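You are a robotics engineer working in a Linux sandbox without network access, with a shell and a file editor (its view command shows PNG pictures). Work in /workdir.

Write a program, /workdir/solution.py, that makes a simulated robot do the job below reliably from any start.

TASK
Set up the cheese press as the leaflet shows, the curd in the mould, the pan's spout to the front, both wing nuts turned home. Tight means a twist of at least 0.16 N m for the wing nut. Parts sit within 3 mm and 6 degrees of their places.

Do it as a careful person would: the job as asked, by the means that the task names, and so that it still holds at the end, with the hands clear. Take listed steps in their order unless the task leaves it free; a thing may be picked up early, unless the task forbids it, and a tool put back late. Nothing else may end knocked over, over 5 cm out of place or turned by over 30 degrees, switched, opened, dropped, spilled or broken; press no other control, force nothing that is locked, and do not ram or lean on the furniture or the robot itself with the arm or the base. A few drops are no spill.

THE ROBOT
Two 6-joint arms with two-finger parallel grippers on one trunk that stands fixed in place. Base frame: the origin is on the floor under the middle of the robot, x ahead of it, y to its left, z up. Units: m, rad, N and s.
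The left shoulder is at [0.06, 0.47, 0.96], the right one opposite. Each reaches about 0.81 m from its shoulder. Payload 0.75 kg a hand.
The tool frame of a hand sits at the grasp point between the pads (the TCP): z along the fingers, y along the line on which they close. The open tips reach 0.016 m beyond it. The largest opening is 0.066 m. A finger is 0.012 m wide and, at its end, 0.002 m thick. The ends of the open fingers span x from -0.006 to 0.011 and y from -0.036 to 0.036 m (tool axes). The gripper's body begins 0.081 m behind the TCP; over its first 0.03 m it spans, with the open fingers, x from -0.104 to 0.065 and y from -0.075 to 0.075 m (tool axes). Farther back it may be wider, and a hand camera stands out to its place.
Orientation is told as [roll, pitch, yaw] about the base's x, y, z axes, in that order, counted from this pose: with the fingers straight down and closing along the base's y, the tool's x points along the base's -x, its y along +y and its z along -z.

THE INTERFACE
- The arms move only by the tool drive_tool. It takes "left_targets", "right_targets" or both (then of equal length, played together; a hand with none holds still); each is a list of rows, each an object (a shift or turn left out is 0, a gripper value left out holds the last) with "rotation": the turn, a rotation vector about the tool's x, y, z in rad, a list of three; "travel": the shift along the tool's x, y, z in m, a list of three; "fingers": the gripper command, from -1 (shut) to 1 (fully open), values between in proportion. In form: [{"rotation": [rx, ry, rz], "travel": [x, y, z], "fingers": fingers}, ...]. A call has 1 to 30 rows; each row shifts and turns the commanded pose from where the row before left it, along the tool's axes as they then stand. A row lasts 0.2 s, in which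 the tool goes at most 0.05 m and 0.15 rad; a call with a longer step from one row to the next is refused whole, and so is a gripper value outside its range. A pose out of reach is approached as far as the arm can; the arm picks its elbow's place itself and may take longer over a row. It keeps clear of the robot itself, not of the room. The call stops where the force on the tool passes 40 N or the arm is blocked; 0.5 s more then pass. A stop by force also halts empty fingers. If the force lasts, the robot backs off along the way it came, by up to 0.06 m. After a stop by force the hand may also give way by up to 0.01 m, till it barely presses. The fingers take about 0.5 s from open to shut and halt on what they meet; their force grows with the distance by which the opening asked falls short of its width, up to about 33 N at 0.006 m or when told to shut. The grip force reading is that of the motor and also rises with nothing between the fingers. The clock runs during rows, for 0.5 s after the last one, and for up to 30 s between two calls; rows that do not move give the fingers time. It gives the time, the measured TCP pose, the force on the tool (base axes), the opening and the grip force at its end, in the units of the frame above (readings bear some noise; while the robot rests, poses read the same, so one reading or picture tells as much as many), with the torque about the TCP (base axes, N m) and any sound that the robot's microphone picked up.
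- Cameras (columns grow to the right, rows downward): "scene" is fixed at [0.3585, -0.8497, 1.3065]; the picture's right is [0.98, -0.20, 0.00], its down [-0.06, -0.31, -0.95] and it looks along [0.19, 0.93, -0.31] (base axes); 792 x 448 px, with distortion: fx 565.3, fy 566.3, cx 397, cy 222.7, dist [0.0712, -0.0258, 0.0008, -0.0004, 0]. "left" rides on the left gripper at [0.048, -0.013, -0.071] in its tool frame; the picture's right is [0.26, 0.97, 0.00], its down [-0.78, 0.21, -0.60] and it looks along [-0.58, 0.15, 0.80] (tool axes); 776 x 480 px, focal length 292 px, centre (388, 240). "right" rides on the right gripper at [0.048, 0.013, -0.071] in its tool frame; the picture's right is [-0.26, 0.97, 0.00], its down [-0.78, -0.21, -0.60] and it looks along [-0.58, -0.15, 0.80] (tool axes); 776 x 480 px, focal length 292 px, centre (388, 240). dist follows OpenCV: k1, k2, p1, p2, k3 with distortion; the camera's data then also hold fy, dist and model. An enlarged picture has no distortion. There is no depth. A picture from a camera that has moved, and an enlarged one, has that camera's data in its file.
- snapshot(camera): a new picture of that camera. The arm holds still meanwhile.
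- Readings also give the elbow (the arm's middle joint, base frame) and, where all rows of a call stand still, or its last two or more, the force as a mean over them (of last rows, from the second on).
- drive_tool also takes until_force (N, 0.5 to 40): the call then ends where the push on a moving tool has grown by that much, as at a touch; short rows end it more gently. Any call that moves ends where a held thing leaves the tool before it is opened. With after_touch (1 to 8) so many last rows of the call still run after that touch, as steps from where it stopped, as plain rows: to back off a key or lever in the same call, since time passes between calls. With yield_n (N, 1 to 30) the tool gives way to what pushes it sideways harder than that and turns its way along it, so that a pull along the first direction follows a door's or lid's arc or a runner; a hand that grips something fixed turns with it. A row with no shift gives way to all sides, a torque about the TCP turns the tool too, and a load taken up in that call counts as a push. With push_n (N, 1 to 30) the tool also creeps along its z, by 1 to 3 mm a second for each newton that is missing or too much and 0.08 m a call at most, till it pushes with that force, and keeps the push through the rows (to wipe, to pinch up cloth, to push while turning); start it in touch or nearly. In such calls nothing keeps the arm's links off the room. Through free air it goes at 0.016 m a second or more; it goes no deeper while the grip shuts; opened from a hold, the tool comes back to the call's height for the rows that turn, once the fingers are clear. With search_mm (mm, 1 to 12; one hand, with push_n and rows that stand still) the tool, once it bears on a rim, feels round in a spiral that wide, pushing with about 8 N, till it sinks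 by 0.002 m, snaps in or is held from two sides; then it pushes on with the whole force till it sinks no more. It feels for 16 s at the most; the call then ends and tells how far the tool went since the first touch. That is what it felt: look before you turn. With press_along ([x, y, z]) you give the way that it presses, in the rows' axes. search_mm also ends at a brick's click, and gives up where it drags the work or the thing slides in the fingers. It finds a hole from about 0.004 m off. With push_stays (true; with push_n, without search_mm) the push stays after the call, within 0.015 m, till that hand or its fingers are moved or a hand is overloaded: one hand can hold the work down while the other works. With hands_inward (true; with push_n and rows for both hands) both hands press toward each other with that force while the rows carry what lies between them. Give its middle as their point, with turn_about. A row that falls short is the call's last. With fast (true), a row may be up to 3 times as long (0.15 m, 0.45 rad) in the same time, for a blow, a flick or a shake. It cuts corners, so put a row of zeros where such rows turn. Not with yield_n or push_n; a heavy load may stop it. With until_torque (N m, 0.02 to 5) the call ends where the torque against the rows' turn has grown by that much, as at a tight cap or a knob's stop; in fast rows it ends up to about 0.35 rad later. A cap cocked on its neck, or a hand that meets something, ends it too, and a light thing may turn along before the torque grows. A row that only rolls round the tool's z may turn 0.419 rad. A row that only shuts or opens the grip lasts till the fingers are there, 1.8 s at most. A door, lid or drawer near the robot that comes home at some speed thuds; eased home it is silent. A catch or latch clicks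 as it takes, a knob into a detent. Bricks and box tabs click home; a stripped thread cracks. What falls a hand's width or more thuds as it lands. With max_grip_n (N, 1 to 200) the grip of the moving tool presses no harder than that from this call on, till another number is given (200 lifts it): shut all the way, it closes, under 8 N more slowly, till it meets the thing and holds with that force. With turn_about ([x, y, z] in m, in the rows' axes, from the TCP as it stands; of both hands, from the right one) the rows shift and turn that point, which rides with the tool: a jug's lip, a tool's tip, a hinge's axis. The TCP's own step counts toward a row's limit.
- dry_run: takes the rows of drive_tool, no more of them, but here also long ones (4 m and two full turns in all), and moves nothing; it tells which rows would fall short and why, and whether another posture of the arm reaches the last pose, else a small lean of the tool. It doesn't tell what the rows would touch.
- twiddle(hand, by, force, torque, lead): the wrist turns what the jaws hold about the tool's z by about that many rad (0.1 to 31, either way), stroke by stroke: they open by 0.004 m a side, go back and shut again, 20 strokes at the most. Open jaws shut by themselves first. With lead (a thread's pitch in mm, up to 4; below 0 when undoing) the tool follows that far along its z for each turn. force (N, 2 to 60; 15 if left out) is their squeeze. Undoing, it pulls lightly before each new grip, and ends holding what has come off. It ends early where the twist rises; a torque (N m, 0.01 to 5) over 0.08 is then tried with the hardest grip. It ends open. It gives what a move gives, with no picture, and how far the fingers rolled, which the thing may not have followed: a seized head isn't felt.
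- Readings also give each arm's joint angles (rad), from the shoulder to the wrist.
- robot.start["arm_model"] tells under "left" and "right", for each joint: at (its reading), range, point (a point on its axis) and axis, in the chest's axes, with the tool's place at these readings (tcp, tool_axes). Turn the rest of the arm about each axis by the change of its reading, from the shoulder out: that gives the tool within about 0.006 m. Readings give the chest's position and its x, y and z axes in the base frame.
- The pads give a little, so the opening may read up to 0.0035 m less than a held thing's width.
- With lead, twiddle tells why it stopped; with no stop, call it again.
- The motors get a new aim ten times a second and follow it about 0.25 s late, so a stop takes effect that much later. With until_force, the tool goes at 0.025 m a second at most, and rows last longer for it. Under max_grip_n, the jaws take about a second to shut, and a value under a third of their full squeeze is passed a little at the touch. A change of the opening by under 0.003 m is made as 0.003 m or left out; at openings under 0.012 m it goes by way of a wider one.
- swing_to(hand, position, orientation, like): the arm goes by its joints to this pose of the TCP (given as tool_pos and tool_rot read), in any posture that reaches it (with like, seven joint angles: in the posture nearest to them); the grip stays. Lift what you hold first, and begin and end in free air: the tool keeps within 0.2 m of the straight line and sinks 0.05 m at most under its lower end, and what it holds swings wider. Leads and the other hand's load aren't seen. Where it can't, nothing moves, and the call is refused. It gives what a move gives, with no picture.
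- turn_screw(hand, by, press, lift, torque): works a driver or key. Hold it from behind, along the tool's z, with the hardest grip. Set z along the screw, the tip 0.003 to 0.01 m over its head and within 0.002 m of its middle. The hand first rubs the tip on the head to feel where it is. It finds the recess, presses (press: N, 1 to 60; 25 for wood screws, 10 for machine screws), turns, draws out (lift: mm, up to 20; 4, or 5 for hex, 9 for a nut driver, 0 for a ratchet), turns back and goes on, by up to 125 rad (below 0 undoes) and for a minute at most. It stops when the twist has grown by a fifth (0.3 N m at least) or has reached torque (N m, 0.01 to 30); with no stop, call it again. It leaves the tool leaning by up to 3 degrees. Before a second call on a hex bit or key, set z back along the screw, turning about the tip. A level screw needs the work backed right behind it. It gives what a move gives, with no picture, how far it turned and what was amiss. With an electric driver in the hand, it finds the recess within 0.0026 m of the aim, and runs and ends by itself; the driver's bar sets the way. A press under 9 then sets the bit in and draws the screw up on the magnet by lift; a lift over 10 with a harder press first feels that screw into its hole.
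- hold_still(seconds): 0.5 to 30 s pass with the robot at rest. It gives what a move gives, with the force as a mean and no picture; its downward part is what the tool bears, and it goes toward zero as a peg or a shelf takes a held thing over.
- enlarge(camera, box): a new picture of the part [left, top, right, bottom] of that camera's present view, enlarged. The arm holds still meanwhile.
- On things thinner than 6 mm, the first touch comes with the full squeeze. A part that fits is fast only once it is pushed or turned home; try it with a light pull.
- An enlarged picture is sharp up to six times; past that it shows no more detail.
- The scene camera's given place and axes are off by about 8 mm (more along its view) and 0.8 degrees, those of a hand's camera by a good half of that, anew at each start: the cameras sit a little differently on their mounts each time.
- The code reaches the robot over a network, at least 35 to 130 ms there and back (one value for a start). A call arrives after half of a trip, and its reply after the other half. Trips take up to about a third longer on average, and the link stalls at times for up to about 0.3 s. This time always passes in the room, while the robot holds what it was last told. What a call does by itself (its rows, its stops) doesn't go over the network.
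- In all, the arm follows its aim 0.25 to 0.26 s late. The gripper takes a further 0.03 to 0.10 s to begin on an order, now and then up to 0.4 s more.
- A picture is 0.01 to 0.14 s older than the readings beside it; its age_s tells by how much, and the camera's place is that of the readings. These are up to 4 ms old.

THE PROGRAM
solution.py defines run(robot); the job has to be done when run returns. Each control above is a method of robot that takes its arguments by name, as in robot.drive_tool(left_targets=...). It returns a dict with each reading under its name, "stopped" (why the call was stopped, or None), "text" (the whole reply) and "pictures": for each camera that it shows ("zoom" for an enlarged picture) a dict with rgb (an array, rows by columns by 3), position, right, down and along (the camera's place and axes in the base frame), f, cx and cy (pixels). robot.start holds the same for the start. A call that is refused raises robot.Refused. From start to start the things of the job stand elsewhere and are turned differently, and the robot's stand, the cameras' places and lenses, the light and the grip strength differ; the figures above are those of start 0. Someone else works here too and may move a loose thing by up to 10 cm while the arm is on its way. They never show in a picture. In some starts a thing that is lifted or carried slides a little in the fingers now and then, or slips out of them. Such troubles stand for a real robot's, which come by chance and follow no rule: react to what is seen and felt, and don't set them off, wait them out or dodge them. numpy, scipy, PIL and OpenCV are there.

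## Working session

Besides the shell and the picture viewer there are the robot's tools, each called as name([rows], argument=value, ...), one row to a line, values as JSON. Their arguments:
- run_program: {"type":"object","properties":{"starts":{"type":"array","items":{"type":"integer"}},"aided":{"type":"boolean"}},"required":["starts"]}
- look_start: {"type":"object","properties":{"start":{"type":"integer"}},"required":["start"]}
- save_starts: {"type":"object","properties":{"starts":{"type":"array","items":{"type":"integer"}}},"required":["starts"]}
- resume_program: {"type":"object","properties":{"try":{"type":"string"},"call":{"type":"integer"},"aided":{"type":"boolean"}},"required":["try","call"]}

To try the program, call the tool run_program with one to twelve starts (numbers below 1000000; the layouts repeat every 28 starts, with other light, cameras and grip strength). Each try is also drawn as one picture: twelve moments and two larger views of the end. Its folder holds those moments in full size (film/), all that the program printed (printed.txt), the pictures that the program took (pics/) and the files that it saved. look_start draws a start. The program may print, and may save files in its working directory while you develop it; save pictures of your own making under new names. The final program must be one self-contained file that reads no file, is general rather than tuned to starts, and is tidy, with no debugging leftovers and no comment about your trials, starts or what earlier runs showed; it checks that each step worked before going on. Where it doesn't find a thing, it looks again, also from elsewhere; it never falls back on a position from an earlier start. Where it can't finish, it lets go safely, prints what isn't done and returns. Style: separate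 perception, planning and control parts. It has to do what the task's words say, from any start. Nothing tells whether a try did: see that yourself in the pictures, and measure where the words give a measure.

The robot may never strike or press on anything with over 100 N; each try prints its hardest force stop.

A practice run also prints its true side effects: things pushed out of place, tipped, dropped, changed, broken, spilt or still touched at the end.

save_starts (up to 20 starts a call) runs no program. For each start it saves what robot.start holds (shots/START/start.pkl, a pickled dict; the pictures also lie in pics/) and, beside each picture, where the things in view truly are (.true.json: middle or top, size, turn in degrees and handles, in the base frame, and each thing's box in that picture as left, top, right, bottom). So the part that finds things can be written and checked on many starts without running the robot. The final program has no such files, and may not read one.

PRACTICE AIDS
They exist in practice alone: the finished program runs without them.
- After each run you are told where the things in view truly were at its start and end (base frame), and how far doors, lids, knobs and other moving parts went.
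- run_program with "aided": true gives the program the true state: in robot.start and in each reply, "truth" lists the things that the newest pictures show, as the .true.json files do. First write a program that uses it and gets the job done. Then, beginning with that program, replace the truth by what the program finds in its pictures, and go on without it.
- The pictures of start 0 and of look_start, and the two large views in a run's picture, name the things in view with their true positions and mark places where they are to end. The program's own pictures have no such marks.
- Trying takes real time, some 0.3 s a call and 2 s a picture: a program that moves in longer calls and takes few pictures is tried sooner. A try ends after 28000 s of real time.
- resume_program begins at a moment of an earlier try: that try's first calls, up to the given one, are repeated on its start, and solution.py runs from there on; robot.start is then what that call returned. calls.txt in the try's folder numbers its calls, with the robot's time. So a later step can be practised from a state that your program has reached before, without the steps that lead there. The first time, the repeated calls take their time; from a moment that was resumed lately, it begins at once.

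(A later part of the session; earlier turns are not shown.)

```bash
cd /workdir && cat src/g_plan.py
```

```text
# ======================================================================================
# PLANNING
# ======================================================================================

CHANCE = np.random.default_rng(0)


# ---- Room for the hand, and postures that suit the arm ----------------------------------

@dataclass
class Probe:
    """A hand, with points all over it and its load, and the least margin that they have to keep."""
    shape: Shape
    points: np.ndarray
    least: float

    def margins(self, points):
        """The finger tips may come nearest to other things."""
        return np.maximum(np.minimum(0.1 * (FINGER_TIP[2] - points[..., 2]), 8 * MM), self.least)


@functools.lru_cache(64)
def hand_probe(opening):
    shape = hand_shape(opening)
    tips = np.concatenate([blade.skin(4 * MM) for blade in shape.solids[:2]])
    return Probe(shape, np.concatenate([tips[tips[:, 2] > 0], *[blade.skin(10 * MM) for blade in shape.solids[:2]],
                                        *[solid.skin(22 * MM) for solid in shape.solids[2:]]]), 0.2 * MM)


def travel_probe(opening, load=None):
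    """The hand with what it holds, all with one margin."""
    hand = hand_probe(round(opening, 3))
    points = hand.points[::2]
    if load:
        shape = load.thing.kind.shape
        points = np.r_[points, carry(load.pose, shape.skin(max(6 * MM, shape.radius / 8)))]
    return Probe(hand.shape, points, 15 * MM)


def tightness(margin, distance):
    """One where a margin is just kept, more where it is not."""
    return (margin + 3 * MM) / np.maximum(distance + 3 * MM, 1e-5)


class Room:
    """Everything that an arm has to keep clear of."""
    FAR, LIMB_RADIUS, LIMB_MARGIN = 0.06, 0.035, 0.012
    LIMB = np.outer(np.linspace(0, FOREARM, 11), Z)
    ROD_POINTS = np.stack(combinations([-ROD_X, ROD_X], [0], np.arange(ROD_TOP - 3 * MM, 0.04, -0.012)), 1)
    PEDESTAL = Lathe([(0, -100), (110, -100), (110, 60), (0, 60)])

    def __init__(self, world, arms, without=(), more=()):
        self.world = world
        self.solids = [Placed(solid, pose) for shape, pose in [*world.bodies(without), *more] for solid in shape.solids]
        self.solids += [Placed(self.PEDESTAL, shift(arm.shoulder)) for arm in arms]
        self.rods = carry(world.base.pose, self.ROD_POINTS)
        self.bounds = np.array([(solid.corners.min(0) - self.FAR, solid.corners.max(0) + self.FAR) for solid in self.solids])

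    def distance(self, points, floor=True):
        flat = points.reshape(-1, 3)
        x, y, z = flat.T.copy()
        nearest = np.minimum(self.world.room_behind(flat), 0.2)
        if floor:
            nearest = np.minimum(nearest, z - self.world.height)
        involved = ((self.bounds[:, 0] < flat.max(0)) & (self.bounds[:, 1] > flat.min(0))).all(1)
        for index in np.flatnonzero(involved):
            low, high = self.bounds[index]
            near = np.flatnonzero((z < high[2]) & (x > low[0]) & (x < high[0]) & (y > low[1]) & (y < high[1]))
            nearest[near] = np.minimum(nearest[near], self.solids[index].distance(flat[near]))
        return nearest.reshape(points.shape[:-1])

    def crowding(self, arm, postures, probe):
        """For each posture the worst tightness. The thin rods are also held against the whole hand."""
        _, fore, _, tool = link_poses(arm.shoulder, postures)
        distance = self.distance(np.concatenate([carry(fore, self.LIMB), carry(tool, probe.points)], -2))
        limb, hand = np.split(distance, [len(self.LIMB)], -1)
        rods = carry(invert(tool), self.rods)
        near, gaps = (abs(rods - [0, 0, -0.09]) < 0.14).all(-1), np.ones(rods.shape[:-1])
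        gaps[near] = probe.shape.distance(rods[near]) - 4 * MM
        return np.max([tightness(self.LIMB_MARGIN, limb - self.LIMB_RADIUS).max(-1),
                       tightness(probe.margins(probe.points), hand).max(-1), tightness(probe.margins(rods), gaps).max(-1)], 0)


def ramp(value, start, end):
    """Zero at the start, one at the end and infinite beyond."""
    share = (value - start) / (end - start)
    return np.where(share <= 1, np.maximum(share, 0) ** 2, np.inf)


def strain(q):
    """The cost of a posture: the arm is steered best away from its limits and from stretched joints."""
    slack = np.minimum(q - JOINT_RANGE[0], JOINT_RANGE[1] - q).min(-1)
    return (2 * ramp(q[..., 2], 1.1, 0.52) + ramp(q[..., 2], 2.3, 2.7) + ramp(q[..., 4], 0.6, 0.25)
            + ramp(slack, 0.25, 0.06) + 0.5 * ramp(abs(q[..., 3]), 0.8, 2.1) + 0.02 * q[..., 5] ** 2)


def strain_along(postures):
    """The strain of a move through postures, which must not lie on both sides of a joint's gap."""
    return np.where(abs(np.diff(postures, axis=-2)).max((-1, -2)) < 1.2, strain(postures).max(-1), np.inf)


def cheapest_route(starts, ends, costs, true_cost):
    """A cheap route from the first node to the last, and its cost.

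    The costs of the links are estimates; a link's true cost is asked for only when it is on the most promising route.
    The longer the search takes, the more readily it makes do with the best route that it knows.
    """
    usable = np.isfinite(costs)
    last = max(starts.max(), ends.max())
    graph = csr_matrix((costs[usable] + 1e-6, (starts[usable], ends[usable])), shape=(last + 1, last + 1))
    true_cost, best, least = functools.cache(true_cost), None, np.inf
    for rounds in range(1500):
        totals, before = dijkstra(graph, indices=0, return_predecessors=True)
        if least <= totals[last] * (1 + rounds / 400):
            break
        route = [last]
        while route[0]:
            route.insert(0, before[route[0]])
        for link in itertools.pairwise(route):
            graph[link] = true_cost(*link) + 1e-6
        cost = sum(true_cost(*link) for link in itertools.pairwise(route))
        best, least = (route, cost) if cost < least else (best, least)
    return best, least


# ---- Paths ------------------------------------------------------------------------------

PARKED = np.array([-0.2, -0.8, 1.85, 0, 1.8, 0])


def waypoints(arm, start, goal):
    """Postures that may lie on a way between two others: round each of them, mixtures of both, and drawn in."""
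    near = []
    up, back, home = combinations([0, 0.025, 0.06, 0.12, 0.2, 0.28], [0, 0.04, 0.1], [0, 0.06, 0.15])
    for end in (start, goal):
        tool = tool_pose(arm.shoulder, end)
        inward = unit((arm.shoulder - place_of(tool)) * [1, 1, 0])
        near.append(arm.posture(shift(np.outer(up, Z) + np.outer(home, inward) - np.outer(back, tool[:3, 2])) @ tool)[1:])
        near.append(end + CHANCE.normal([0, -0.3, 0, 0, 0, 0], [0.2, 0.2, 0.25, 0.3, 0.4, 0.5], (40, 6)))
    mixed = start + CHANCE.choice([0, 0.5, 1], (150, 6)) * (goal - start)
    mixed[:, 1:3] += CHANCE.uniform([-0.9, -0.4], [0, 0.5], (150, 2))
    mixed[100:, 3:5] = CHANCE.uniform([-1, 0.5], [1, 1.9], (50, 2))
    drawn_in = [np.r_[end[0], PARKED[1:3], wrist[3:]] for end in (start, goal) for wrist in (end, PARKED)]
    postures = np.concatenate([*near, mixed, drawn_in, [PARKED * arm.mirror]])
    return postures[np.isfinite(strain(postures))]


def plan_path(room, arm, goal):
    """Postures through which the arm gets to a goal. Near its ends the path may be as tight as they are.

    A load is kept low and over the counter where that can be done.
    """
    world, probe = room.world, travel_probe(arm.opening, arm.load)
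    nodes = np.concatenate([[arm.q], waypoints(arm, arm.q, goal), [goal]])
    crowding = room.crowding(arm, nodes, probe)
    tips, ends_room = place_of(tool_pose(arm.shoulder, nodes[[0, -1]])), 0.9 / crowding[[0, -1]] - 0.02
    reach = np.array([0.6, 0.6, 0.45, 0.2, 0.2, 0.08])
    lengths = cdist(nodes * reach, nodes * reach)

    def unease(postures, crowding):
        places = place_of(tool_pose(arm.shoulder, postures))
        away = cdist(places, tips)
        wanted, needed = (ends_room + 10 * away).min(1).clip(0.1, 1), (ends_room + 2 * away).min(1).clip(0.1, 0.6)
        costs = 3 * (crowding.clip(0.35, 1.5) - 0.35) + 100 * np.maximum(wanted - 1 / crowding, 0)
        costs[1 / crowding < needed] = np.inf
        if arm.load:
            margin = (places[:, :2] - [world.front, world.side]).min(1)
            costs += 6 * (1 - margin / 0.06).clip(0, 2) + 3 * (places[:, 2] - world.height)
        return costs

    def true_cost(a, b):
        postures = np.linspace(nodes[a], nodes[b], 3 + int(lengths[a, b] / 0.012))[1:-1]
        for sample in (postures[::6], postures):
            costs = unease(sample, room.crowding(arm, sample, probe))
            if np.isinf(costs).any():
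                break
        return 0.04 + lengths[a, b] * (1 + costs.mean())

    costs = unease(nodes, crowding)
    costs[[0, -1]] = costs[[0, -1]].clip(0, 2)
    starts, ends = combinations(np.arange(len(nodes) - 1), np.arange(1, len(nodes)))
    estimates = 0.04 + (lengths[starts, ends] + 1e-6) * (1.25 + 0.4 * (costs[starts] + costs[ends]))
    route, _ = cheapest_route(starts, ends, estimates, true_cost)
    if route is None:
        raise Trouble(f"no free way for the {arm.side} arm")
    return nodes[route[1:]]


def plan_view(room, arms, points, direction, distance):
    """The arm and posture from which an empty hand best sees some points, from about a direction and distance."""
    azimuth, lean, stretch = combinations(circle(24), np.arange(-75, 76, 15) * DEG, [1, 1.3, 1.7])
    hands, sight, options = leaning(azimuth, lean), unit(np.array([-0.3, 0, 1])), []
    for arm in arms:
        eyes = points.mean(0) - carry(hands, sight) * (distance * stretch)[:, None]
        postures = arm.posture(shift(eyes - carry(hands, place_of(arm.mount))) @ hands)
        costs = strain(postures) + 6 * (1 + carry(hands, sight) @ direction) + stretch + 0.1 * norm(postures - arm.q, axis=1)
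        options += [(cost, arm, q) for cost, q in zip(costs, postures) if np.isfinite(cost)]
    best, least = None, np.inf
    for cost, arm, q in sorted(options, key=lambda option: option[0]):
        if cost > least:
            break
        eye = place_of(tool_pose(arm.shoulder, q) @ arm.mount)
        cost += 6 * (np.min([solid.entry(eye, points - eye) for solid in room.solids], 0) < 0.97).mean()
        if cost < least and room.crowding(arm, q, travel_probe(FULL_OPENING)) < 0.5:
            best, least = (arm, q), cost
    if best is None:
        raise Trouble("no place to look from")
    return best


# ---- Grips ------------------------------------------------------------------------------

FINGER_PLAY, CURD_GRIP = 14 * MM, 4
APPROACH = 45 * MM
LEANS, BACKHANDED = np.arange(-110, 111, 10) * DEG, np.array([-150, -135, -120, 120, 135, 150]) * DEG


@dataclass
class Grip:
    """The tool's pose in the frame of a thing, how wide the thing is there, and how tight a place it may be used in."""
    tool: np.ndarray
    width: float
    cost: float = 0.0
    crowding: float = 1.0

    @property
    def opening(self):
        return round(min(self.width + FINGER_PLAY, FULL_OPENING), 3)


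def pinches(x, y, z, width, depth, azimuth=0.0, leans=LEANS, cost=0.0):
    """Grips with level jaws on a point of a thing, the finger tips reaching some depth past it."""
    points = np.stack(np.broadcast_arrays(x, y, z + 0 * leans), 1) * MM
    tools = shift(points) @ leaning(azimuth, leans) @ shift(depth * MM * Z - FINGER_TIP)
    return [Grip(tool, width * MM, cost + 0.2 * lean ** 2) for tool, lean in zip(tools, leans)]


def wall_pinches(radius, z, width, depth, bearings, cost=0.0):
    return [grip for bearing in bearings for side in (-1, 1) for grip in pinches(
        radius * math.cos(bearing), radius * math.sin(bearing), z, width, depth, bearing + side * math.pi / 2,
        LEANS[abs(LEANS) < 1.1], cost)]


GRIPS = {
    PAN: wall_pinches(58.2, 14, 3.6, 5, np.arange(-45, 226, 15) * DEG),
    GRID: wall_pinches(51, 25, 4, 5, [0]) + wall_pinches(42.8, 10.5, 4.4, 1, circle(24)[2:-1], cost=3),
    MOULD: wall_pinches(37.5, 69, 3, 6, [0]),
    CURD: pinches(0, 0, 47, 60, 5),
    FOLLOWER: pinches(0, 0, 22, 18, 5),
    PUSHER: pinches(0, 0, 38, 36, 6) + pinches(0, 0, 57, 12, 3, cost=1) + pinches(0, 0, 28, 36, 6, leans=BACKHANDED),
    BAR: [grip for x in (-30, 0, 30) for grip in pinches(x, 0, 14, 36, 6, cost=abs(x) / 40)],
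    SPRING: pinches(0, 0, 20, 17.4, 5) + pinches(0, 0, 30, 17.4, 5, cost=0.2),
    WASHER: pinches(0, 0, 3, 26, 4) + pinches(0, 0, 0.4 + 5 * abs(np.sin(LEANS)) + 4 * np.cos(LEANS), 26, 4, cost=0.5),
    NUT: pinches(0, 0, 18.5, 46, 4, math.pi / 2) + pinches(0, 0, 18.5, 46, 2, math.pi / 2, cost=1)
    + pinches(0, 0, 18.5, 46, 4, math.pi / 2, BACKHANDED),
}


@functools.cache
def symmetries(kind):
    turns = turn(Z, circle(round(2 * math.pi / kind.period) if kind.period else 24))
    flipped = shift(kind.shape.centre) @ UPSIDE_DOWN @ shift(-kind.shape.centre)
    return np.concatenate([turns, turns @ flipped]) if kind.reversible else turns


@functools.cache
def grips_for(kind):
    """The grips in which the open hand stays out of the thing itself."""
    return [grip for grip in GRIPS[kind] if kind.shape.distance(
        carry(grip.tool, hand_probe(grip.opening).points)).min() > -0.5 * MM]


# ---- Carrying a thing to its place, if need be by way of the counter and the other hand ----

@dataclass
class Spot:
    """Where a thing is taken or let go, how far it travels up from there, and the cost of using the place.

    A spot with a giver lies in the air: there that arm hands the thing to the other.
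    """
    pose: np.ndarray
    rise: float = 0.03
    cost: float = 0.0
    final: bool = False
    giver: "Arm" = None


@dataclass
class Visit:
    """A hand at a spot, with its grip as seen in the spot's frame."""
    arm: "Arm"
    spot: Spot
    grip: Grip
    cost: float


def visit_tools(spot, tools, steps=1):
    """The poses of a visit: the empty hand moves along its fingers, the loaded one straight up or down."""
    shares = np.linspace(0, 1, steps + 1)[:, None]
    tools = tools[..., None, :, :]
    return np.concatenate([tools @ shift(-APPROACH * shares[:0:-1] * Z), shift(spot.rise * shares * Z) @ tools], -3)


def visit_strain(arm, spot, tools, floor):
    """The strain of visits; it ignores all obstacles but the floor."""
    costs = np.full(tools.shape[:-2], np.inf)
    likely = (abs(tools[..., 2, 1]) < 0.4) & (tools[..., 2, 2] < 0.4)
    likely &= norm(place_of(tools) - WRIST_TO_TCP * tools[..., :3, 2] - arm.shoulder, axis=-1) < 0.6
    if spot.giver:
        outward = np.sign(arm.shoulder[1])
        likely &= ((tools[..., 1, 3] - spot.pose[1, 3]) * outward > 0.025) & (tools[..., 1, 2] * outward < -0.55)
    likely[likely] = carry(tools[likely], HAND_CORNERS)[..., 2].min(-1) > floor
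    if likely.any():
        costs[likely] = strain_along(arm.posture(visit_tools(spot, tools[likely])))
    return costs


def best_visit(room, arm, spot, kind, grip):
    """The best of the alike grips that a thing's symmetry offers at a spot, or None."""
    variants = symmetries(kind) @ grip.tool
    costs = visit_strain(arm, spot, spot.pose @ variants, room.world.height)
    steps, best = 2 + int(spot.rise / 0.025), None
    for index in np.argsort(costs)[:np.isfinite(costs).sum()]:
        if best and best.cost < costs[index] + 0.7:
            break
        postures = arm.posture(visit_tools(spot, spot.pose @ variants[index], steps))
        crowding = room.crowding(arm, postures[:steps + 1], hand_probe(grip.opening)).max()
        if crowding < grip.crowding:
            crowding = max(crowding, room.crowding(arm, postures[steps:], hand_probe(grip.width)).max())
        cost = costs[index] + 2 * ramp(crowding, 0.4, grip.crowding)
        if cost < (best.cost if best else np.inf):
            best = Visit(arm, spot, Grip(variants[index], grip.width), cost)
    return best


def starting_spots(thing, rise):
    """Where a thing lies, and poses a little turned from that, into which the closing jaws would push it."""
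    kind, spots = thing.kind, [Spot(thing.pose, rise)]
    axes = {BAR: 12 * thing.pose[:3, 0], NUT: 12 * thing.pose[:3, 2], GRID: 22 * Z, PUSHER: 20 * Z, SPRING: 20 * Z}
    if kind in axes:
        pivot = shift(carry(thing.pose @ GRIPS[kind][len(LEANS) // 2].tool, FINGER_TIP - 5 * MM * Z))
        spots += [Spot(pivot @ turn(axes[kind], way * DEG) @ invert(pivot) @ thing.pose, rise, 2) for way in (-1, 1)]
    return spots


def stagings(world, thing, keep_out=()):
    """Free and level places where a thing can be put down, most of them where both arms get."""
    kind, spots = thing.kind, []
    others = Room(world, [], [thing, *world.all(BOARD)], keep_out)
    skin = CHANCE.permutation(kind.shape.skin(kind.shape.radius / 5))[:60]
    for rest in kind.rests:
        count = 8000 if kind.shape.radius > 0.05 else 2500
        poses = turn(Z, CHANCE.uniform(0, 2 * math.pi, count)) @ rest @ shift(-kind.shape.centre)
        poses[:, 0, 3] += world.front + CHANCE.uniform(0.02, CHANCE.choice([0.2, 0.42], count))
        poses[:, 1, 3] += CHANCE.normal(0, CHANCE.choice([0.1, 0.4], count)).clip(-0.65, 0.65)
        centres = carry(poses, kind.shape.centre)
        stand = centres[:, None] + (carry(poses, skin) - centres[:, None]) * (0.4 if kind is BAR else 1)
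        stand += 6 * MM * unit((stand - centres[:, None]) * [1, 1, 0])
        grounds = world.ground(stand.reshape(-1, 3)).reshape(count, -1)
        poses[:, 2, 3] += grounds[:, 0] - carry(poses[0], kind.shape.corners)[:, 2].min()
        margins = (stand[..., :2] - [world.front, world.side]).min((1, 2))
        chosen = (np.ptp(grounds, axis=1) < MM) & (margins > 0.012)
        poses, margins = poses[chosen], margins[chosen]
        points = carry(poses, skin)
        level = world.ground(points.reshape(-1, 3)).reshape(len(poses), -1).max(1) < points[..., 2].min(1) + MM
        costs = ramp(others.distance(points, floor=False).min(1), 0.04, 0.012) + ramp(margins, 0.06, 0.012)
        costs += 2 * (rest is ON_ITS_SIDE and not kind.period)
        usable = level & np.isfinite(costs)
        spots += [Spot(pose, cost=cost) for pose, cost in zip(poses[usable], costs[usable])][:500]
    return [spots[index] for index in CHANCE.permutation(len(spots))]


def meeting_places(world, arms, thing):
    """Where else a thing can go from hand to hand: the long bar in the air, a small thing on top of the seated bar."""
    if thing.kind is not BAR:
        along, yaw = combinations([-0.05, -0.027, 0.027, 0.05], circle(12)[:6 if thing.kind.period else 1])
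        poses = world.base.pose @ shift(np.outer(along, X) + BAR_TOP * Z) @ turn(Z, yaw)
        return [Spot(pose, cost=3) for pose in poses if any(part.kind is BAR for part in world.press)]
    ahead, aside, up, yaw = combinations([0.04, 0.08, 0.13], [-0.12, -0.06, 0, 0.06, 0.12], [0.07, 0.14, 0.22, 0.29],
                                         np.array([70, 90, 110]) * DEG)
    poses = shift(np.stack([world.front + ahead, aside, world.height + up], 1)) @ turn(Z, yaw)
    gaps = Room(world, arms, [thing]).distance(carry(poses, thing.kind.shape.skin(0.012))).min(1)
    costs = 1 + 3 * up + ramp(gaps, 0.05, 0.025)
    return [Spot(pose, cost=cost, giver=arm) for pose, cost in zip(poses, costs) if np.isfinite(cost) for arm in arms]


LEG_COST = 4.0


def plan_transfer(world, arms, thing, goals, rise=0.03):
    """The visits in which a thing is taken and put down, in turn, until it is at one of the goals.

    If an arm already holds the thing, the first visit is the one in which it is put down.
    """
    room, kind = Room(world, arms, [thing]), thing.kind
    holder = next((arm for arm in arms if arm.load), None)
    grips = grips_for(kind) + ([Grip(invert(holder.load.pose), holder.load.width, np.inf, 1.5)] if holder else [])
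    variants = symmetries(kind) @ np.array([grip.tool for grip in grips])[:, None]
    hands = list(itertools.product(arms, grips))
    fees, sides = LEG_COST + np.array([grip.cost for _, grip in hands]), np.arange(len(hands)) // len(grips)

    starts = [] if holder else starting_spots(thing, rise)

    def solve(stops):
        """The nodes are the outset, the spots, the hands with each grip, and the end."""
        spots = [None, *starts, *stops]
        first_hand, end = len(spots), len(spots) + len(hands)
        visit = functools.cache(lambda spot, hand: best_visit(
            room, hands[hand - first_hand][0], spots[spot], kind, hands[hand - first_hand][1]))
        strains = np.array([np.concatenate([visit_strain(arm, spot, spot.pose @ variants, world.height).min(1)
                                            for arm in arms]) for spot in spots[1:]]) + 0.3
        spot_costs, finals = np.array([spot.cost for spot in spots[1:]]), np.array([spot.final for spot in spots[1:]])
        givers = np.array([arms.index(spot.giver) if spot.giver else -1 for spot in spots[1:]])
        at, by = np.nonzero(np.isfinite(strains))
        no_taking, no_putting = finals[at] | (givers[at] == sides[by]), (at < len(starts)) | (givers[at] == 1 - sides[by])
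        links = [(1 + at, first_hand + by, np.where(no_taking, np.inf, strains[at, by] + fees[by])),
                 (first_hand + by, 1 + at, np.where(no_putting, np.inf, strains[at, by] + spot_costs[at])),
                 *[([1 + index], [end], [0]) for index in np.flatnonzero(finals)],
                 *[([0], [1 + index], [spot.cost]) for index, spot in enumerate(starts)]]
        if holder:
            links.append(([0], [first_hand + (arms.index(holder) + 1) * len(grips) - 1], [0]))

        def true_cost(a, b):
            if a == 0 or b == end:
                return spots[b].cost if b < first_hand else 0
            found = visit(min(a, b), max(a, b))
            return found.cost + (fees[b - first_hand] if a < b else spots[b].cost) if found else np.inf

        route, cost = cheapest_route(*joined(links), true_cost)
        return route and [visit(*sorted(link)) for link in itertools.pairwise(route[1:-1])], cost

    visits, cost = solve(goals)
    if cost > (1 if holder else 2) * LEG_COST + 3:
        spots, meetings = stagings(world, thing), meeting_places(world, arms, thing)
        visits, cost = solve(goals + meetings + spots[:len(spots) * 8 // max(8, len(grips))])
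        if not visits:
            visits, cost = solve(goals + meetings + spots)
    if not visits:
        raise Trouble(f"no way to bring the {kind.name} to its place")
    return visits


def plan_sightings(room, arm, tool, points):
    """Two postures round a tool pose from which the camera sees some points past the fingers and their load."""
    bearing, away, up = combinations(circle(12), [0.025, 0.05, 0.09, 0.16], [0.005, 0.03, 0.07])
    offsets = turn(Z, bearing)[:, :3, 0] * away[:, None] + np.outer(up, Z)
    postures = np.r_[[arm.posture(tool)], arm.posture(shift(offsets) @ tool)]
    postures = postures[np.isfinite(strain(postures)) & (abs(postures - postures[0]).max(1) < 1)]
    crowding = room.crowding(arm, postures, travel_probe(arm.opening, arm.load))
    costs, sights = strain(postures) + 2 * ramp(crowding, 0.45, max(0.9, 1.01 * crowding[0])), []
    for index, place in enumerate(tool_pose(arm.shoulder, postures)):
        view = blank_view(place @ arm.mount)
        hiding = [(fingers_shape(arm.opening), place), (arm.load.thing.kind.shape, place @ arm.load.pose)]
        costs[index] += 8 * norm(place_of(place) - place_of(tool)) - 6 * math.sqrt(view.shows(points, hiding).mean())
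        sights.append(unit(points.mean(0) - view.eye))
    first = costs.argmin()
    second = (costs - 4 * norm(np.array(sights) - sights[first], axis=1).clip(0, 0.45)).argmin()
    return sorted(postures[[first, second]], key=lambda posture: norm(posture - arm.q))
```

```bash
cd /workdir && cat src/c_vision.py src/e_search.py src/z_job.py
```

```text
# ======================================================================================
# PERCEPTION
# ======================================================================================

class View:
    """A picture and the pose of the camera that took it."""

    def __init__(self, picture, pose):
        self.rgb = np.ascontiguousarray(picture["rgb"], np.uint8)
        self.focal, self.centre = picture["f"], np.array([picture["cx"], picture["cy"]]) - PIXEL_CENTRE
        self.size = np.array(self.rgb.shape[1::-1])
        self.pose = pose
        self.blockers = []
        self._blurred = {}

    @property
    def eye(self):
        return place_of(self.pose)

    def project(self, points):
        local = carry(invert(self.pose), points)
        depth = np.maximum(local[..., 2], 1e-3)
        return local[..., :2] / depth[..., None] * self.focal + self.centre, depth

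    def rays(self, pixels):
        flat = (pixels - self.centre) / self.focal
        return np.concatenate([flat, np.ones_like(flat[..., :1])], -1) @ self.pose[:3, :3].T

    def on_level(self, pixels, height):
        rays = self.rays(pixels)
        return self.eye + rays * (height - self.eye[2]) / np.minimum(rays[..., 2:], -1e-3)

    def frames(self, pixels, margin=2):
        return ((pixels >= margin) & (pixels < self.size - 1 - margin)).all(-1)

    def shows(self, points, bodies=()):
        """Which points lie in the picture with neither the fingers nor a body in front."""
        shown = self.frames(self.project(points)[0])
        for shape, pose in itertools.chain(self.blockers, bodies):
            if shown.any():
                eye = carry(invert(pose), self.eye)
                rays = (points[shown] - self.eye) @ pose[:3, :3]
                shown[shown] = shape.entry(eye, rays) > 1 - 0.6 * MM / norm(rays, axis=1)
        return shown

    def colours(self, pixels, blur=1.0):
        """The colours at a table of pixels."""
        level = max(0, round(2 * math.log2(blur)))
        if level not in self._blurred:
            self._blurred[level] = cv2.GaussianBlur(np.float32(self.rgb), (0, 0), 0.7 * 2 ** (level / 2))
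        return cv2.remap(self._blurred[level], np.float32(pixels), None, cv2.INTER_LINEAR,
                         borderMode=cv2.BORDER_REPLICATE)


def blank_view(pose):
    """What a hand camera would frame from a pose."""
    return View({"rgb": np.zeros((*PICTURE_SIZE[::-1], 3), np.uint8), "f": FOCAL_LENGTH,
                 "cx": PICTURE_SIZE[0] / 2, "cy": PICTURE_SIZE[1] / 2}, pose)


TONES = np.float32([[0.2, 0.3, 0.1], [1.5, -1.5, 0], [0, 1.2, -1.2]]).T
PIXEL_CENTRE = 0.5


# ---- Fitting a shape's edges to pictures ----------------------------------------------

@dataclass
class EdgeTrace:
    """Contrast across the expected edges of a body, sampled along their normals."""
    gain: np.ndarray
    stride: np.ndarray
    contrast: np.ndarray
    weight: np.ndarray

    SAMPLES = 9

    def peaks(self):
        """Where contrast peaks (in strides off the expected edge), and how strongly."""
        before, here, after = self.contrast[:, :-2], self.contrast[:, 1:-1], self.contrast[:, 2:]
        peak = (here > before) & (here >= after)
        offset = np.where(peak, 0.5 * (before - after) / np.minimum(before - 2 * here + after, -1e-9), 0)
        return np.arange(1 - self.SAMPLES, self.SAMPLES) + offset, peak * here ** 2 / (here ** 2 + 0.05 ** 2)


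def visible_edges(view, shape, pose, others=(), step=None):
    eye = carry(invert(pose), view.eye)
    step = step or min(shape.radius / 20, max(0.1, norm(eye - shape.centre) - shape.radius) * 12 / view.focal)
    points, directions = shape.edges(eye, step)
    points, directions = carry(pose, points), directions @ pose[:3, :3].T
    shown = view.shows(points, [(shape, pose), *others])
    return points[shown], directions[shown]


def trace_edges(view, points, directions, pivot, reach):
    pixels, depth = view.project(points)
    tangent = view.project(points + 0.1 * MM * directions)[0] - pixels
    weight = np.minimum(1, norm(tangent, axis=1) * depth / (0.1 * MM * view.focal))
    tangent = unit(tangent)
    normal = tangent[:, ::-1] * [1, -1]
    stride = max(0.7, reach * view.focal / np.median(depth) / (EdgeTrace.SAMPLES - 1))
    across = np.arange(-EdgeTrace.SAMPLES - 1, EdgeTrace.SAMPLES + 2) * stride
    table = pixels[:, None] + across[:, None] * normal[:, None]
    colours = np.array([view.colours(table + k * max(1.5, stride) * tangent[:, None], stride) for k in (-1, 0, 1)])
    left, middle, right = colours / np.exp(np.log(colours[1] + 20).mean(1, keepdims=True)) @ TONES
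    mean = (left + middle + right) / 3
    contrast = norm(mean[:, 2:] - mean[:, :-2], axis=2) - 0.5 * norm(left - right, axis=2)[:, 1:-1]
    local = np.c_[normal * view.focal, -(normal * (pixels - view.centre)).sum(1)] / depth[:, None]
    pull = local @ view.pose[:3, :3].T / stride
    gain = np.c_[pull, np.cross(points - place_of(pivot), pull)].reshape(-1, 2, 3) @ pivot[:3, :3]
    return EdgeTrace(gain.reshape(-1, 6), stride * depth / view.focal, np.maximum(contrast, 0), weight)


def trace_body(views, shape, pose, pivot, reach, others=(), step=None):
    traces = []
    for view in views:
        points, directions = visible_edges(view, shape, pose, others, step)
        if len(points) > 5:
            traces.append(vars(trace_edges(view, points, directions, pivot, reach)).values())
    return EdgeTrace(*joined(traces)) if traces else None


def matched_edges(trace, step, tolerance):
    """For each point the offset of the most likely edge, and the trust in it."""
    offsets, strength = trace.peaks()
    likelihood = strength * np.exp(-0.5 * ((offsets - (trace.gain @ step)[:, None]) / tolerance) ** 2)
    best = likelihood.argmax(1)[:, None]
    return np.take_along_axis(offsets, best, 1)[:, 0], np.take_along_axis(likelihood, best, 1)[:, 0] * trace.weight


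def best_jump(trace, spread):
    """The one of many trial steps that lays the most edges on contrast."""
    limit = np.minimum(2.5 * spread, (trace.SAMPLES - 1) / np.maximum(np.percentile(abs(trace.gain), 90, axis=0), 1e-9))
    trials = np.random.default_rng(0).uniform(-1, 1, (1200, 6)) * limit
    trials[:400] *= np.linspace(0, 1, 400)[:, None]
    keep = slice(None, None, 1 + len(trace.gain) // 600)
    worth = np.pad(trace.contrast[keep] / (trace.contrast[keep] + 0.1) * trace.weight[keep, None], ((0, 0), (1, 1)))
    column = np.clip(np.rint(trials @ trace.gain[keep].T) + trace.SAMPLES + 1, 0, worth.shape[1] - 1).astype(int)
    return trials[worth[np.arange(len(worth)), column].sum(1).argmax()]


def fit_pose(views, shape, pose, spread, reaches, pivot=None, others=()):
    """Moves a body until its edges lie on those in the pictures.

    The spread tells how far off the pose may be along and about the axes of the pivot; the reaches how
    far edges are looked for, round by round. Returns the pose and the share of edges that were found.
    """
    pivot = shift(carry(pose, shape.centre)) if pivot is None else pivot
    spread, held = np.maximum(spread, 1e-6), invert(pivot) @ pose
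    total, support = np.zeros(6), 0.0
    for number, reach in enumerate(reaches):
        moved = pivot @ nudge(total)
        trace = trace_body(views, shape, moved @ held, moved, reach, others)
        if trace is None:
            return pose, 0.0
        step = best_jump(trace, spread) if number == 0 else np.zeros(6)
        for tolerance in (2.5, 2.0, 1.5, 1.2, 1.0):
            offset, trust = matched_edges(trace, step, tolerance)
            weighted = trace.gain.T * trust * min(60 / len(trust), 0.4)
            step = np.linalg.solve(weighted @ trace.gain + np.diag(spread ** -2), weighted @ offset - total / spread ** 2)
        total = difference(pivot, moved @ nudge(step))
        support = matched_edges(trace, step, 1.2)[1].sum() / trace.weight.sum()
    return pivot @ nudge(total) @ held, support


def seek_pose(views, shape, pose, spread, reaches, pivot=None, others=()):
    """Like fit_pose; where that finds few edges, it is tried again from guesses round the first."""
    best = fit_pose(views, shape, pose, spread, reaches, pivot, others)
    if best[1] < 0.5 and reaches[0] > 5 * MM:
        pivot = shift(carry(pose, shape.centre)) if pivot is None else pivot
        for step in np.random.default_rng(0).choice([-1.5, 0, 1.5], (8, 6)) * spread:
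            guess = pivot @ nudge(step) @ invert(pivot)
            other = fit_pose(views, shape, guess @ pose, spread, reaches, guess @ pivot, others)
            best = other if other[1] > best[1] + 0.04 else best
    return best


# ---- Finding things: colours say where to look, edges say what is there -----------------

# The mean and the spread of a material's log brightness, warmth and purple tint.
MATERIALS = {"dark": [(4.0, -0.03, -0.01), (0.35, 0.08, 0.03)], "board": [(4.35, 0.34, 0.07), (0.3, 0.1, 0.035)],
             "wood": [(4.95, 0.25, -0.06), (0.3, 0.06, 0.03)], "brass": [(4.4, 0.52, -0.23), (0.5, 0.13, 0.08)],
             "curd": [(5.2, 0.1, -0.07), (0.25, 0.045, 0.025)], "green": [(4.8, -0.07, -0.45), (0.3, 0.07, 0.1)],
             "blue": [(4.7, -0.45, -0.03), (0.3, 0.09, 0.04)], "pale": [(4.95, 0.01, 0.0), (0.4, 0.06, 0.025)]}


def material_odds(rgb):
    """How likely each pixel shows each material (0 to 255); the picture's greys set its white balance."""
    tone = np.log(cv2.GaussianBlur(np.float32(rgb), (0, 0), 1.3) + 8) @ np.float32([[0, 0.5, 0.5], [1, 0, -1], [0, -0.5, 0.5]])
    for _ in range(2):
        tone[..., 1:] -= np.median(tone[norm(tone[..., 1:], axis=-1) < 0.2][::20, 1:], axis=0)
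    odds = np.array([(1 + np.square((tone - mean) / spread) @ np.float32([1 / 8] * 3)) ** -6
                     for mean, spread in np.float32([*MATERIALS.values()])])
    odds = dict(zip(MATERIALS, odds / (odds.sum(0) + 1e-5)))
    grey = np.float32(rgb[..., 1])
    glitter = cv2.GaussianBlur(abs(grey - cv2.GaussianBlur(grey, (0, 0), 2)), (0, 0), 2)
    odds["coil"] = (odds["pale"] + odds["dark"]) * glitter ** 2 / (glitter ** 2 + 16 ** 2)
    return {material: np.uint8(255 * share) for material, share in odds.items()}


def best_views(shots, point, count):
    """The shots that show a point largest and most from above."""
    shown = [shot for shot in shots if shot.shows(point[None])[0]]
    return sorted(shown, key=lambda shot: -shot.focal * (shot.eye - point)[2] / norm(shot.eye - point) ** 2)[:count]


def edge_support(views, shape, pose, others=()):
    trace = trace_body(views, shape, pose, pose, 2 * MM, others)
    return matched_edges(trace, np.zeros(6), 1.2)[1].sum() / trace.weight.sum() if trace else 0.0


def stencil(shape, orientation, cell):
    """Weighs a shape's outline from above against a band round it."""
    half = math.ceil(shape.radius / cell) + 6
    spots = (np.indices((2 * half + 1,) * 2).reshape(2, -1).T - half) * cell
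    rays = np.insert(spots, 2, -50, axis=1) @ orientation[:3, :3]
    inside = np.float32(np.isfinite(shape.entry(shape.centre + 50 * orientation[2, :3], rays))).reshape(2 * half + 1, -1)
    band = cv2.dilate(inside, np.ones((11, 11))) - cv2.dilate(inside, np.ones((3, 3)))
    return inside / inside.sum() - band / band.sum()


class Survey:
    """What a number of shots agree to show of the workplace."""
    CELL, LOW = 2 * MM, 16 * MM

    def __init__(self, shots, height):
        self.shots, self.height, self.chart = shots, height, Chart(*WORKPLACE, self.CELL)
        self.odds = [material_odds(shot.rgb) for shot in shots]
        self.levels = {}

    def share(self, material, level=LOW):
        """The share of a material in the views of each spot on a level above the counter."""
        if level not in self.levels:
            votes, total = 0, 0.02
            for shot, odds in zip(self.shots, self.odds):
                pixels, steepness = self.chart.lookup(shot, self.height + level)
                weight = (steepness > 0.4) * steepness ** 4
                votes += weight * np.array([cv2.remap(layer, pixels, None, cv2.INTER_LINEAR) for layer in odds.values()])
                total += weight
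            self.levels[level] = dict(zip(self.odds[0], votes / total / 255))
        return self.levels[level][material]

    def guesses(self, kind):
        """Likely poses of a thing by its colour and outline, with their scores."""
        coarse = math.ceil(kind.shape.radius / 0.045)
        for rest in kind.rests:
            stature = np.ptp(carry(rest, kind.shape.corners)[:, 2])
            share = self.share(kind.material)
            if 0.036 < stature < 0.1:
                share = np.minimum(share, self.share(kind.material, round(stature, 2)))
            share = cv2.blur(share, (coarse, coarse))[::coarse, ::coarse]
            pattern = stencil(kind.shape, rest, coarse * self.CELL)
            period = 2 * math.pi if rest is ON_ITS_SIDE else kind.period
            yaws = np.arange(0, period + 1e-6, min(0.3, 0.012 / kind.shape.radius))
            scores = np.array([cv2.filter2D(share, -1, cv2.warpAffine(
                pattern, cv2.getRotationMatrix2D((len(pattern) // 2,) * 2, yaw / DEG, 1), pattern.shape)) for yaw in yaws])
            best = scores.max(0)
            for row, column in np.argwhere((best == cv2.dilate(best, np.ones((11, 11)))) & (best > 0.08)):
                pose = turn(Z, yaws[scores[:, row, column].argmax()]) @ rest @ shift(-kind.shape.centre)
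                foot = self.height - carry(pose, kind.shape.corners)[:, 2].min()
                yield best[row, column], shift([*self.chart.spots[row * coarse, column * coarse], foot]) @ pose


# ======================================================================================
# THE JOB
# ======================================================================================

def set_up_press(worker):
    worker.get_to_know()
    worker.find_front()
    worker.place_base(plan_workplace(worker.world, worker.arms)[0])
    for step in STEPS:
        worker.fit(step)
```

```bash
cd /workdir && cat ed.py tr.py t36.py lg.py; ls runs | tail -12; grep -n "WORKPLACE" src/*.py | head; cat src/d_calibration.py
```

```text
def sub(f,a,b):
    f='/workdir/'+f; s=open(f).read(); assert s.count(a)==1,(f,s.count(a),a[:80]); open(f,'w').write(s.replace(a,b))
def between(f,a,b,new):
    """replace from a up to (not including) b; b None = end of file"""
    f='/workdir/'+f; s=open(f).read(); assert s.count(a)==1,(f,s.count(a),a); i=s.index(a); j=len(s) if b is None else s.index(b,i+1); open(f,'w').write(s[:i]+new+s[j:])
"""tr.py RUN a b names...: truth of things relative to the base (mm) at picture calls"""
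import sys,pickle,numpy as np,re
np.set_printoptions(precision=1,suppress=True,linewidth=200)
lg=pickle.load(open('/workdir/runs/%s/log.pkl'%sys.argv[1],'rb')); a,b=map(int,sys.argv[2:4]); names=sys.argv[4:]
first=int(re.match(r'#(\d+)',open('/workdir/runs/%s/log.txt'%sys.argv[1]).readline())[1]); first=first-2 if first>8 else 0
base=None; prev=None
for e in lg:
    T=e.get('truth') or []
    base=next((t for t in T if t['name']=='press base'),base)
    if a<=e['n']+first<=b and T and base:
        o=''
        for n in names:
            for t in T:
                if n in t['name'] and 'board' not in t['name']:
                    d=(np.array(t['centre'][:2])-base['centre'][:2])*1e3
                    if np.linalg.norm(d)<150: o+=' %s(%.0f %.0f z%.0f t%d y%.0f)'%(n,*d,(t['foot_top_z'][0]-base['foot_top_z'][0])*1e3,t.get('tilt',0),(t['yaw']-base['yaw']+180)%360-180)
        if o and o!=prev: print(e['n']+first,'base(%.0f %.0f)'%tuple(np.array(base['centre'][:2])*1e3),o)
        prev=o or prev
import cv2,numpy as np,glob,sys
def raw(run,fit):
    f=cv2.imread('%s/fit%03d.jpg'%(run,fit)); s=cv2.resize(f,(40,24),interpolation=cv2.INTER_AREA).astype(float)
    fs=sorted(glob.glob(run+'/pics/*.png')); d=[abs(cv2.resize(cv2.imread(g),(40,24),interpolation=cv2.INTER_AREA)-s).mean() for g in fs]
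    return fs[int(np.argmin(d))]
if __name__=='__main__':
    a=cv2.imread(raw('021_start9',53))[0:260,476:776]; b=cv2.imread(raw('021_start3',36))[0:160,270:490]
    print(raw('021_start9',53))
    cv2.imwrite('/tmp/a.jpg',np.hstack([cv2.resize(a,(600,520),interpolation=cv2.INTER_CUBIC),cv2.resize(b,(715,520),interpolation=cv2.INTER_CUBIC)]))
"""lg.py RUN [from [to]] [-a]: compact log"""
import sys,re
a=[x for x in sys.argv[1:] if x[0]!='-']; ALL='-a' in sys.argv; BRIEF='-b' in sys.argv
lo=int(a[1]) if len(a)>1 else 0; hi=int(a[2]) if len(a)>2 else 1e9
prev=None
for l in open('/workdir/runs/%s/log.txt'%a[0]):
    m=re.match(r'#(\d+) t(\d+) r(\d+) +(.*)',l)
    if not m: continue
    n,t,r,x=int(m[1]),m[2],m[3],m[4]
    if not lo<=n<=hi: continue
    x=re.sub(r'\[ +','[',re.sub(r' +',' ',x)); x=re.sub(r'(\d)\.([ \]])',r'\1\2',x)
    f=re.match(r'fit(\d+) (\w*) (\w+) v(\d+) sup (\S+) d \[(.*?)\] \[(.*?)\]',x)
    if f:
        d=[float(v) for v in f[6].split()]; ro=[float(v) for v in f[7].split()]
        if BRIEF or not (ALL or float(f[5])<.4 or max(map(abs,d))>2.2 or max(map(abs,ro))>3): continue
        x='f%s %s %s %s %s | %s'%(f[1],f[2][:1],f[3],f[5][1:],' '.join('%.1f'%v for v in d),' '.join('%.0f'%v for v in ro))
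        print(' ',x); continue
    if x.startswith(('settle','plan_transfer','shut','plan_pull')) and not ALL: continue
    if x.startswith('checkpoint'): continue
    if x.startswith('!!'):
        if x[-30:]==prev: continue
        prev=x[-30:]
    else: prev=None
    if BRIEF and x.startswith(('take','insert','drag','put_down','lettering')): continue
    print('#%d t%s r%s'%(n,t,r),x[:130])
022_start6
022_start9
023_start3
023_start5
023_start6
023_start9
024_start0
024_start10
024_start12
024_start3
024_start6
024_start9
src/d_calibration.py:71:WORKPLACE = ([0.2, -0.85], [0.9, 0.85])
src/d_calibration.py:104:    chart = Chart(*WORKPLACE, 1.2 * MM)
src/e_search.py:52:        self.shots, self.height, self.chart = shots, height, Chart(*WORKPLACE, self.CELL)


# ---- Calibration: the cameras against the fingers, the joints against the counter's speckles ----

class Shot(View):
    """A picture of a hand camera, with the joint readings at which it was taken."""

    def __init__(self, picture, arm):
        super().__init__(picture, None)
        told = shift(picture["position"])
        axes = np.stack([picture["right"], picture["down"], picture["along"]], 1)
        told[:3, :3] = Rotation.from_matrix(axes).as_matrix()
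        self.arm, self.opening = arm, arm.opening
        self.reading = joint_angles(arm.shoulder, told @ invert(CAMERA_MOUNT[arm.side]))
        self.calibrate()

    def calibrate(self):
        self.tool = tool_pose(self.arm.shoulder, self.reading + self.arm.offsets)
        self.pose = self.tool @ self.arm.mount
        self.blockers = [(fingers_shape(self.opening), self.tool)]

    def in_hand(self):
        """The same picture, with the tool frame for its world."""
        view = copy.copy(self)
        view.pose, view.blockers = self.arm.mount, [(fingers_shape(self.opening), HOME)]
        return view

    def free_of_fingers(self):
        mask = np.full(self.rgb.shape[:2], 255, np.uint8)
        for solid in fingers_shape(self.opening).solids:
            outline = self.project(carry(self.tool, solid.corners))[0].clip(-9000, 9000)
            cv2.fillConvexPoly(mask, cv2.convexHull(outline.astype(np.int32)), 0)
        return cv2.erode(mask, np.ones((7, 7), np.uint8))


def calibrate_camera(arm, shots):
    views = [shot.in_hand() for shot in shots]
    for view in views:
        view.blockers = []
    spread = np.r_[[4 * MM] * 3, [0.6 * DEG] * 3]
    fits = [fit_pose(views, FingerEdges(shots[0].opening), shift(guess * MM), spread,
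                     np.array([6, 3, 1.5, 1, 0.5, 0.5]) * MM, pivot=arm.mount)
            for guess in np.r_[[[0, 0, 0]], 5 * np.eye(3), -5 * np.eye(3), np.outer([10, -10], arm.mount[:3, 2])]]
    fingers, support = max(fits, key=lambda fit: fit[1])
    arm.mount = invert(fingers) @ arm.mount
    return support


class Chart:
    """A level patch of the workplace as a picture from straight above."""

    def __init__(self, low, high, cell):
        self.low, self.cell = np.array(low, float), cell
        rows, columns = np.ceil((np.array(high) - low) / cell).astype(int)
        self.spots = self.spot(np.stack(np.meshgrid(np.arange(columns), np.arange(rows)), -1))

    def spot(self, pixels):
        return self.low + np.asarray(pixels)[..., ::-1] * self.cell

    def pixel(self, spots):
        return ((np.asarray(spots)[..., :2] - self.low) / self.cell)[..., ::-1]

    def lookup(self, shot, height):
        """The shot's pixel for each spot on a level, and how steeply it is seen there (0: not at all)."""
        points = np.dstack([self.spots, np.full(self.spots.shape[:2], height)])
        pixels = shot.project(points)[0].astype(np.float32)
        seen = cv2.remap(shot.free_of_fingers(), pixels, None, cv2.INTER_NEAREST) > 0
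        return pixels, np.float32(seen * (shot.eye[2] - height) / norm(points - shot.eye, axis=-1))


WORKPLACE = ([0.2, -0.85], [0.9, 0.85])
USUAL_COUNTER_HEIGHT = 0.91


def speckles(shot, chart, height):
    pixels, steepness = chart.lookup(shot, height)
    grey = cv2.remap(cv2.cvtColor(shot.rgb, cv2.COLOR_RGB2GRAY), pixels, None, cv2.INTER_LINEAR)
    mask = cv2.erode(np.uint8(steepness > 0.6), np.ones((11, 11), np.uint8))
    sift = cv2.SIFT_create(2500, contrastThreshold=0.012)
    unique = {point.pt: point for point in sift.detect(grey, mask) if point.size < 8}
    points, looks = sift.compute(grey, [cv2.KeyPoint(*point.pt, point.size, 0) for point in unique.values()])
    return chart.spot(np.reshape([point.pt for point in points], (-1, 2))), looks


def common_speckles(first, second):
    """The same spots of the counter in two charts, which may lie some centimetres apart."""
    (spots_a, looks_a), (spots_b, looks_b) = first, second
    if min(len(spots_a), len(spots_b)) < 20:
        return None
    near = np.uint8(cdist(spots_a, spots_b) < 0.09)
    matches = cv2.BFMatcher().knnMatch(looks_a, looks_b, 2, near)
    pairs = np.array([(m[0].queryIdx, m[0].trainIdx) for m in matches
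                      if len(m) == 2 and m[0].distance < 0.75 * m[1].distance])
    if len(pairs) < 20:
        return None
    a, b = spots_a[pairs[:, 0]], spots_b[pairs[:, 1]]
    agree = cv2.findHomography(a, b, cv2.RANSAC, 1.2 * MM)[1].ravel() > 0
    keep = np.flatnonzero(agree)[::1 + agree.sum() // 50]
    return (a[keep], b[keep]) if agree.sum() >= 15 else None


def calibrate_joints(arms, shots):
    """Finds the joints' offsets and the counter's height; returns that height and the misfit left."""
    chart = Chart(*WORKPLACE, 1.2 * MM)
    features = [speckles(shot, chart, USUAL_COUNTER_HEIGHT) for shot in shots]
    owners, rays = [], []
    for i, j in itertools.combinations(range(len(shots)), 2):
        common = common_speckles(features[i], features[j])
        if common is not None:
            owners += [(i, j)] * len(common[0])
            rays.append([carry(invert(shots[k].pose), np.insert(spots, 2, USUAL_COUNTER_HEIGHT, axis=1))
                         for k, spots in zip((i, j), common)])
    if len(owners) < 200:
        raise Trouble("the counter shows too little pattern to calibrate the arms")
    owners, rays = np.array(owners).T, np.concatenate(rays, axis=1)
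    arm_of = [arms.index(shot.arm) for shot in shots]
    shoulders, mounts = np.array([arm.shoulder for arm in arms]), np.array([arm.mount for arm in arms])
    readings = np.array([shot.reading for shot in shots])
    jitter = np.r_[[0.1 * MM] * 3, [0.5e-3] * 3]
    spread = np.r_[0.03, np.tile(np.r_[0.02, 0.02, 0.02, 0.06, 0.03, 0.06, [0.15 * MM] * 3, [1.5e-3] * 3], len(arms)),
                   np.tile(jitter, len(shots))]

    def unpack(x):
        x = x * spread
        per_arm, per_shot = x[1:1 + 12 * len(arms)].reshape(-1, 12), x[1 + 12 * len(arms):].reshape(-1, 6)
        return USUAL_COUNTER_HEIGHT + x[0], per_arm[:, :6], mounts @ nudge(per_arm[:, 6:]), nudge(per_shot)

    def gaps(x):
        height, offsets, cameras, shakes = unpack(x)
        poses = (tool_pose(shoulders[arm_of], readings + offsets[arm_of]) @ cameras[arm_of] @ shakes)[owners]
        ways = np.einsum("...ij,...j->...i", poses[..., :3, :3], rays)
        spots = poses[..., :2, 3] + ways[..., :2] * (height - poses[..., 2:3, 3]) / ways[..., 2:]
        return spots[0] - spots[1]

    x = np.zeros(len(spread))
    for tolerance in np.array([40, 10, 4, 2, 1, 0.6, 0.6, 0.6]) * MM:
        gap = gaps(x)
        weight = np.repeat(1 / (1 + (gap ** 2).sum(1) / tolerance ** 2) / tolerance, 2)
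        slope = np.stack([(gaps(x + step) - gap).ravel() * 1e3 for step in 1e-3 * np.eye(len(x))], 1) * weight[:, None]
        x -= np.linalg.solve(slope.T @ slope + np.eye(len(x)), slope.T @ (gap.ravel() * weight) + x)
    height, offsets, cameras, _ = unpack(x)
    for arm, offset, camera in zip(arms, offsets, cameras):
        arm.offsets, arm.mount = offset, camera
    for shot in shots:
        shot.calibrate()
    return height, np.median(norm(gaps(x), axis=1))
```

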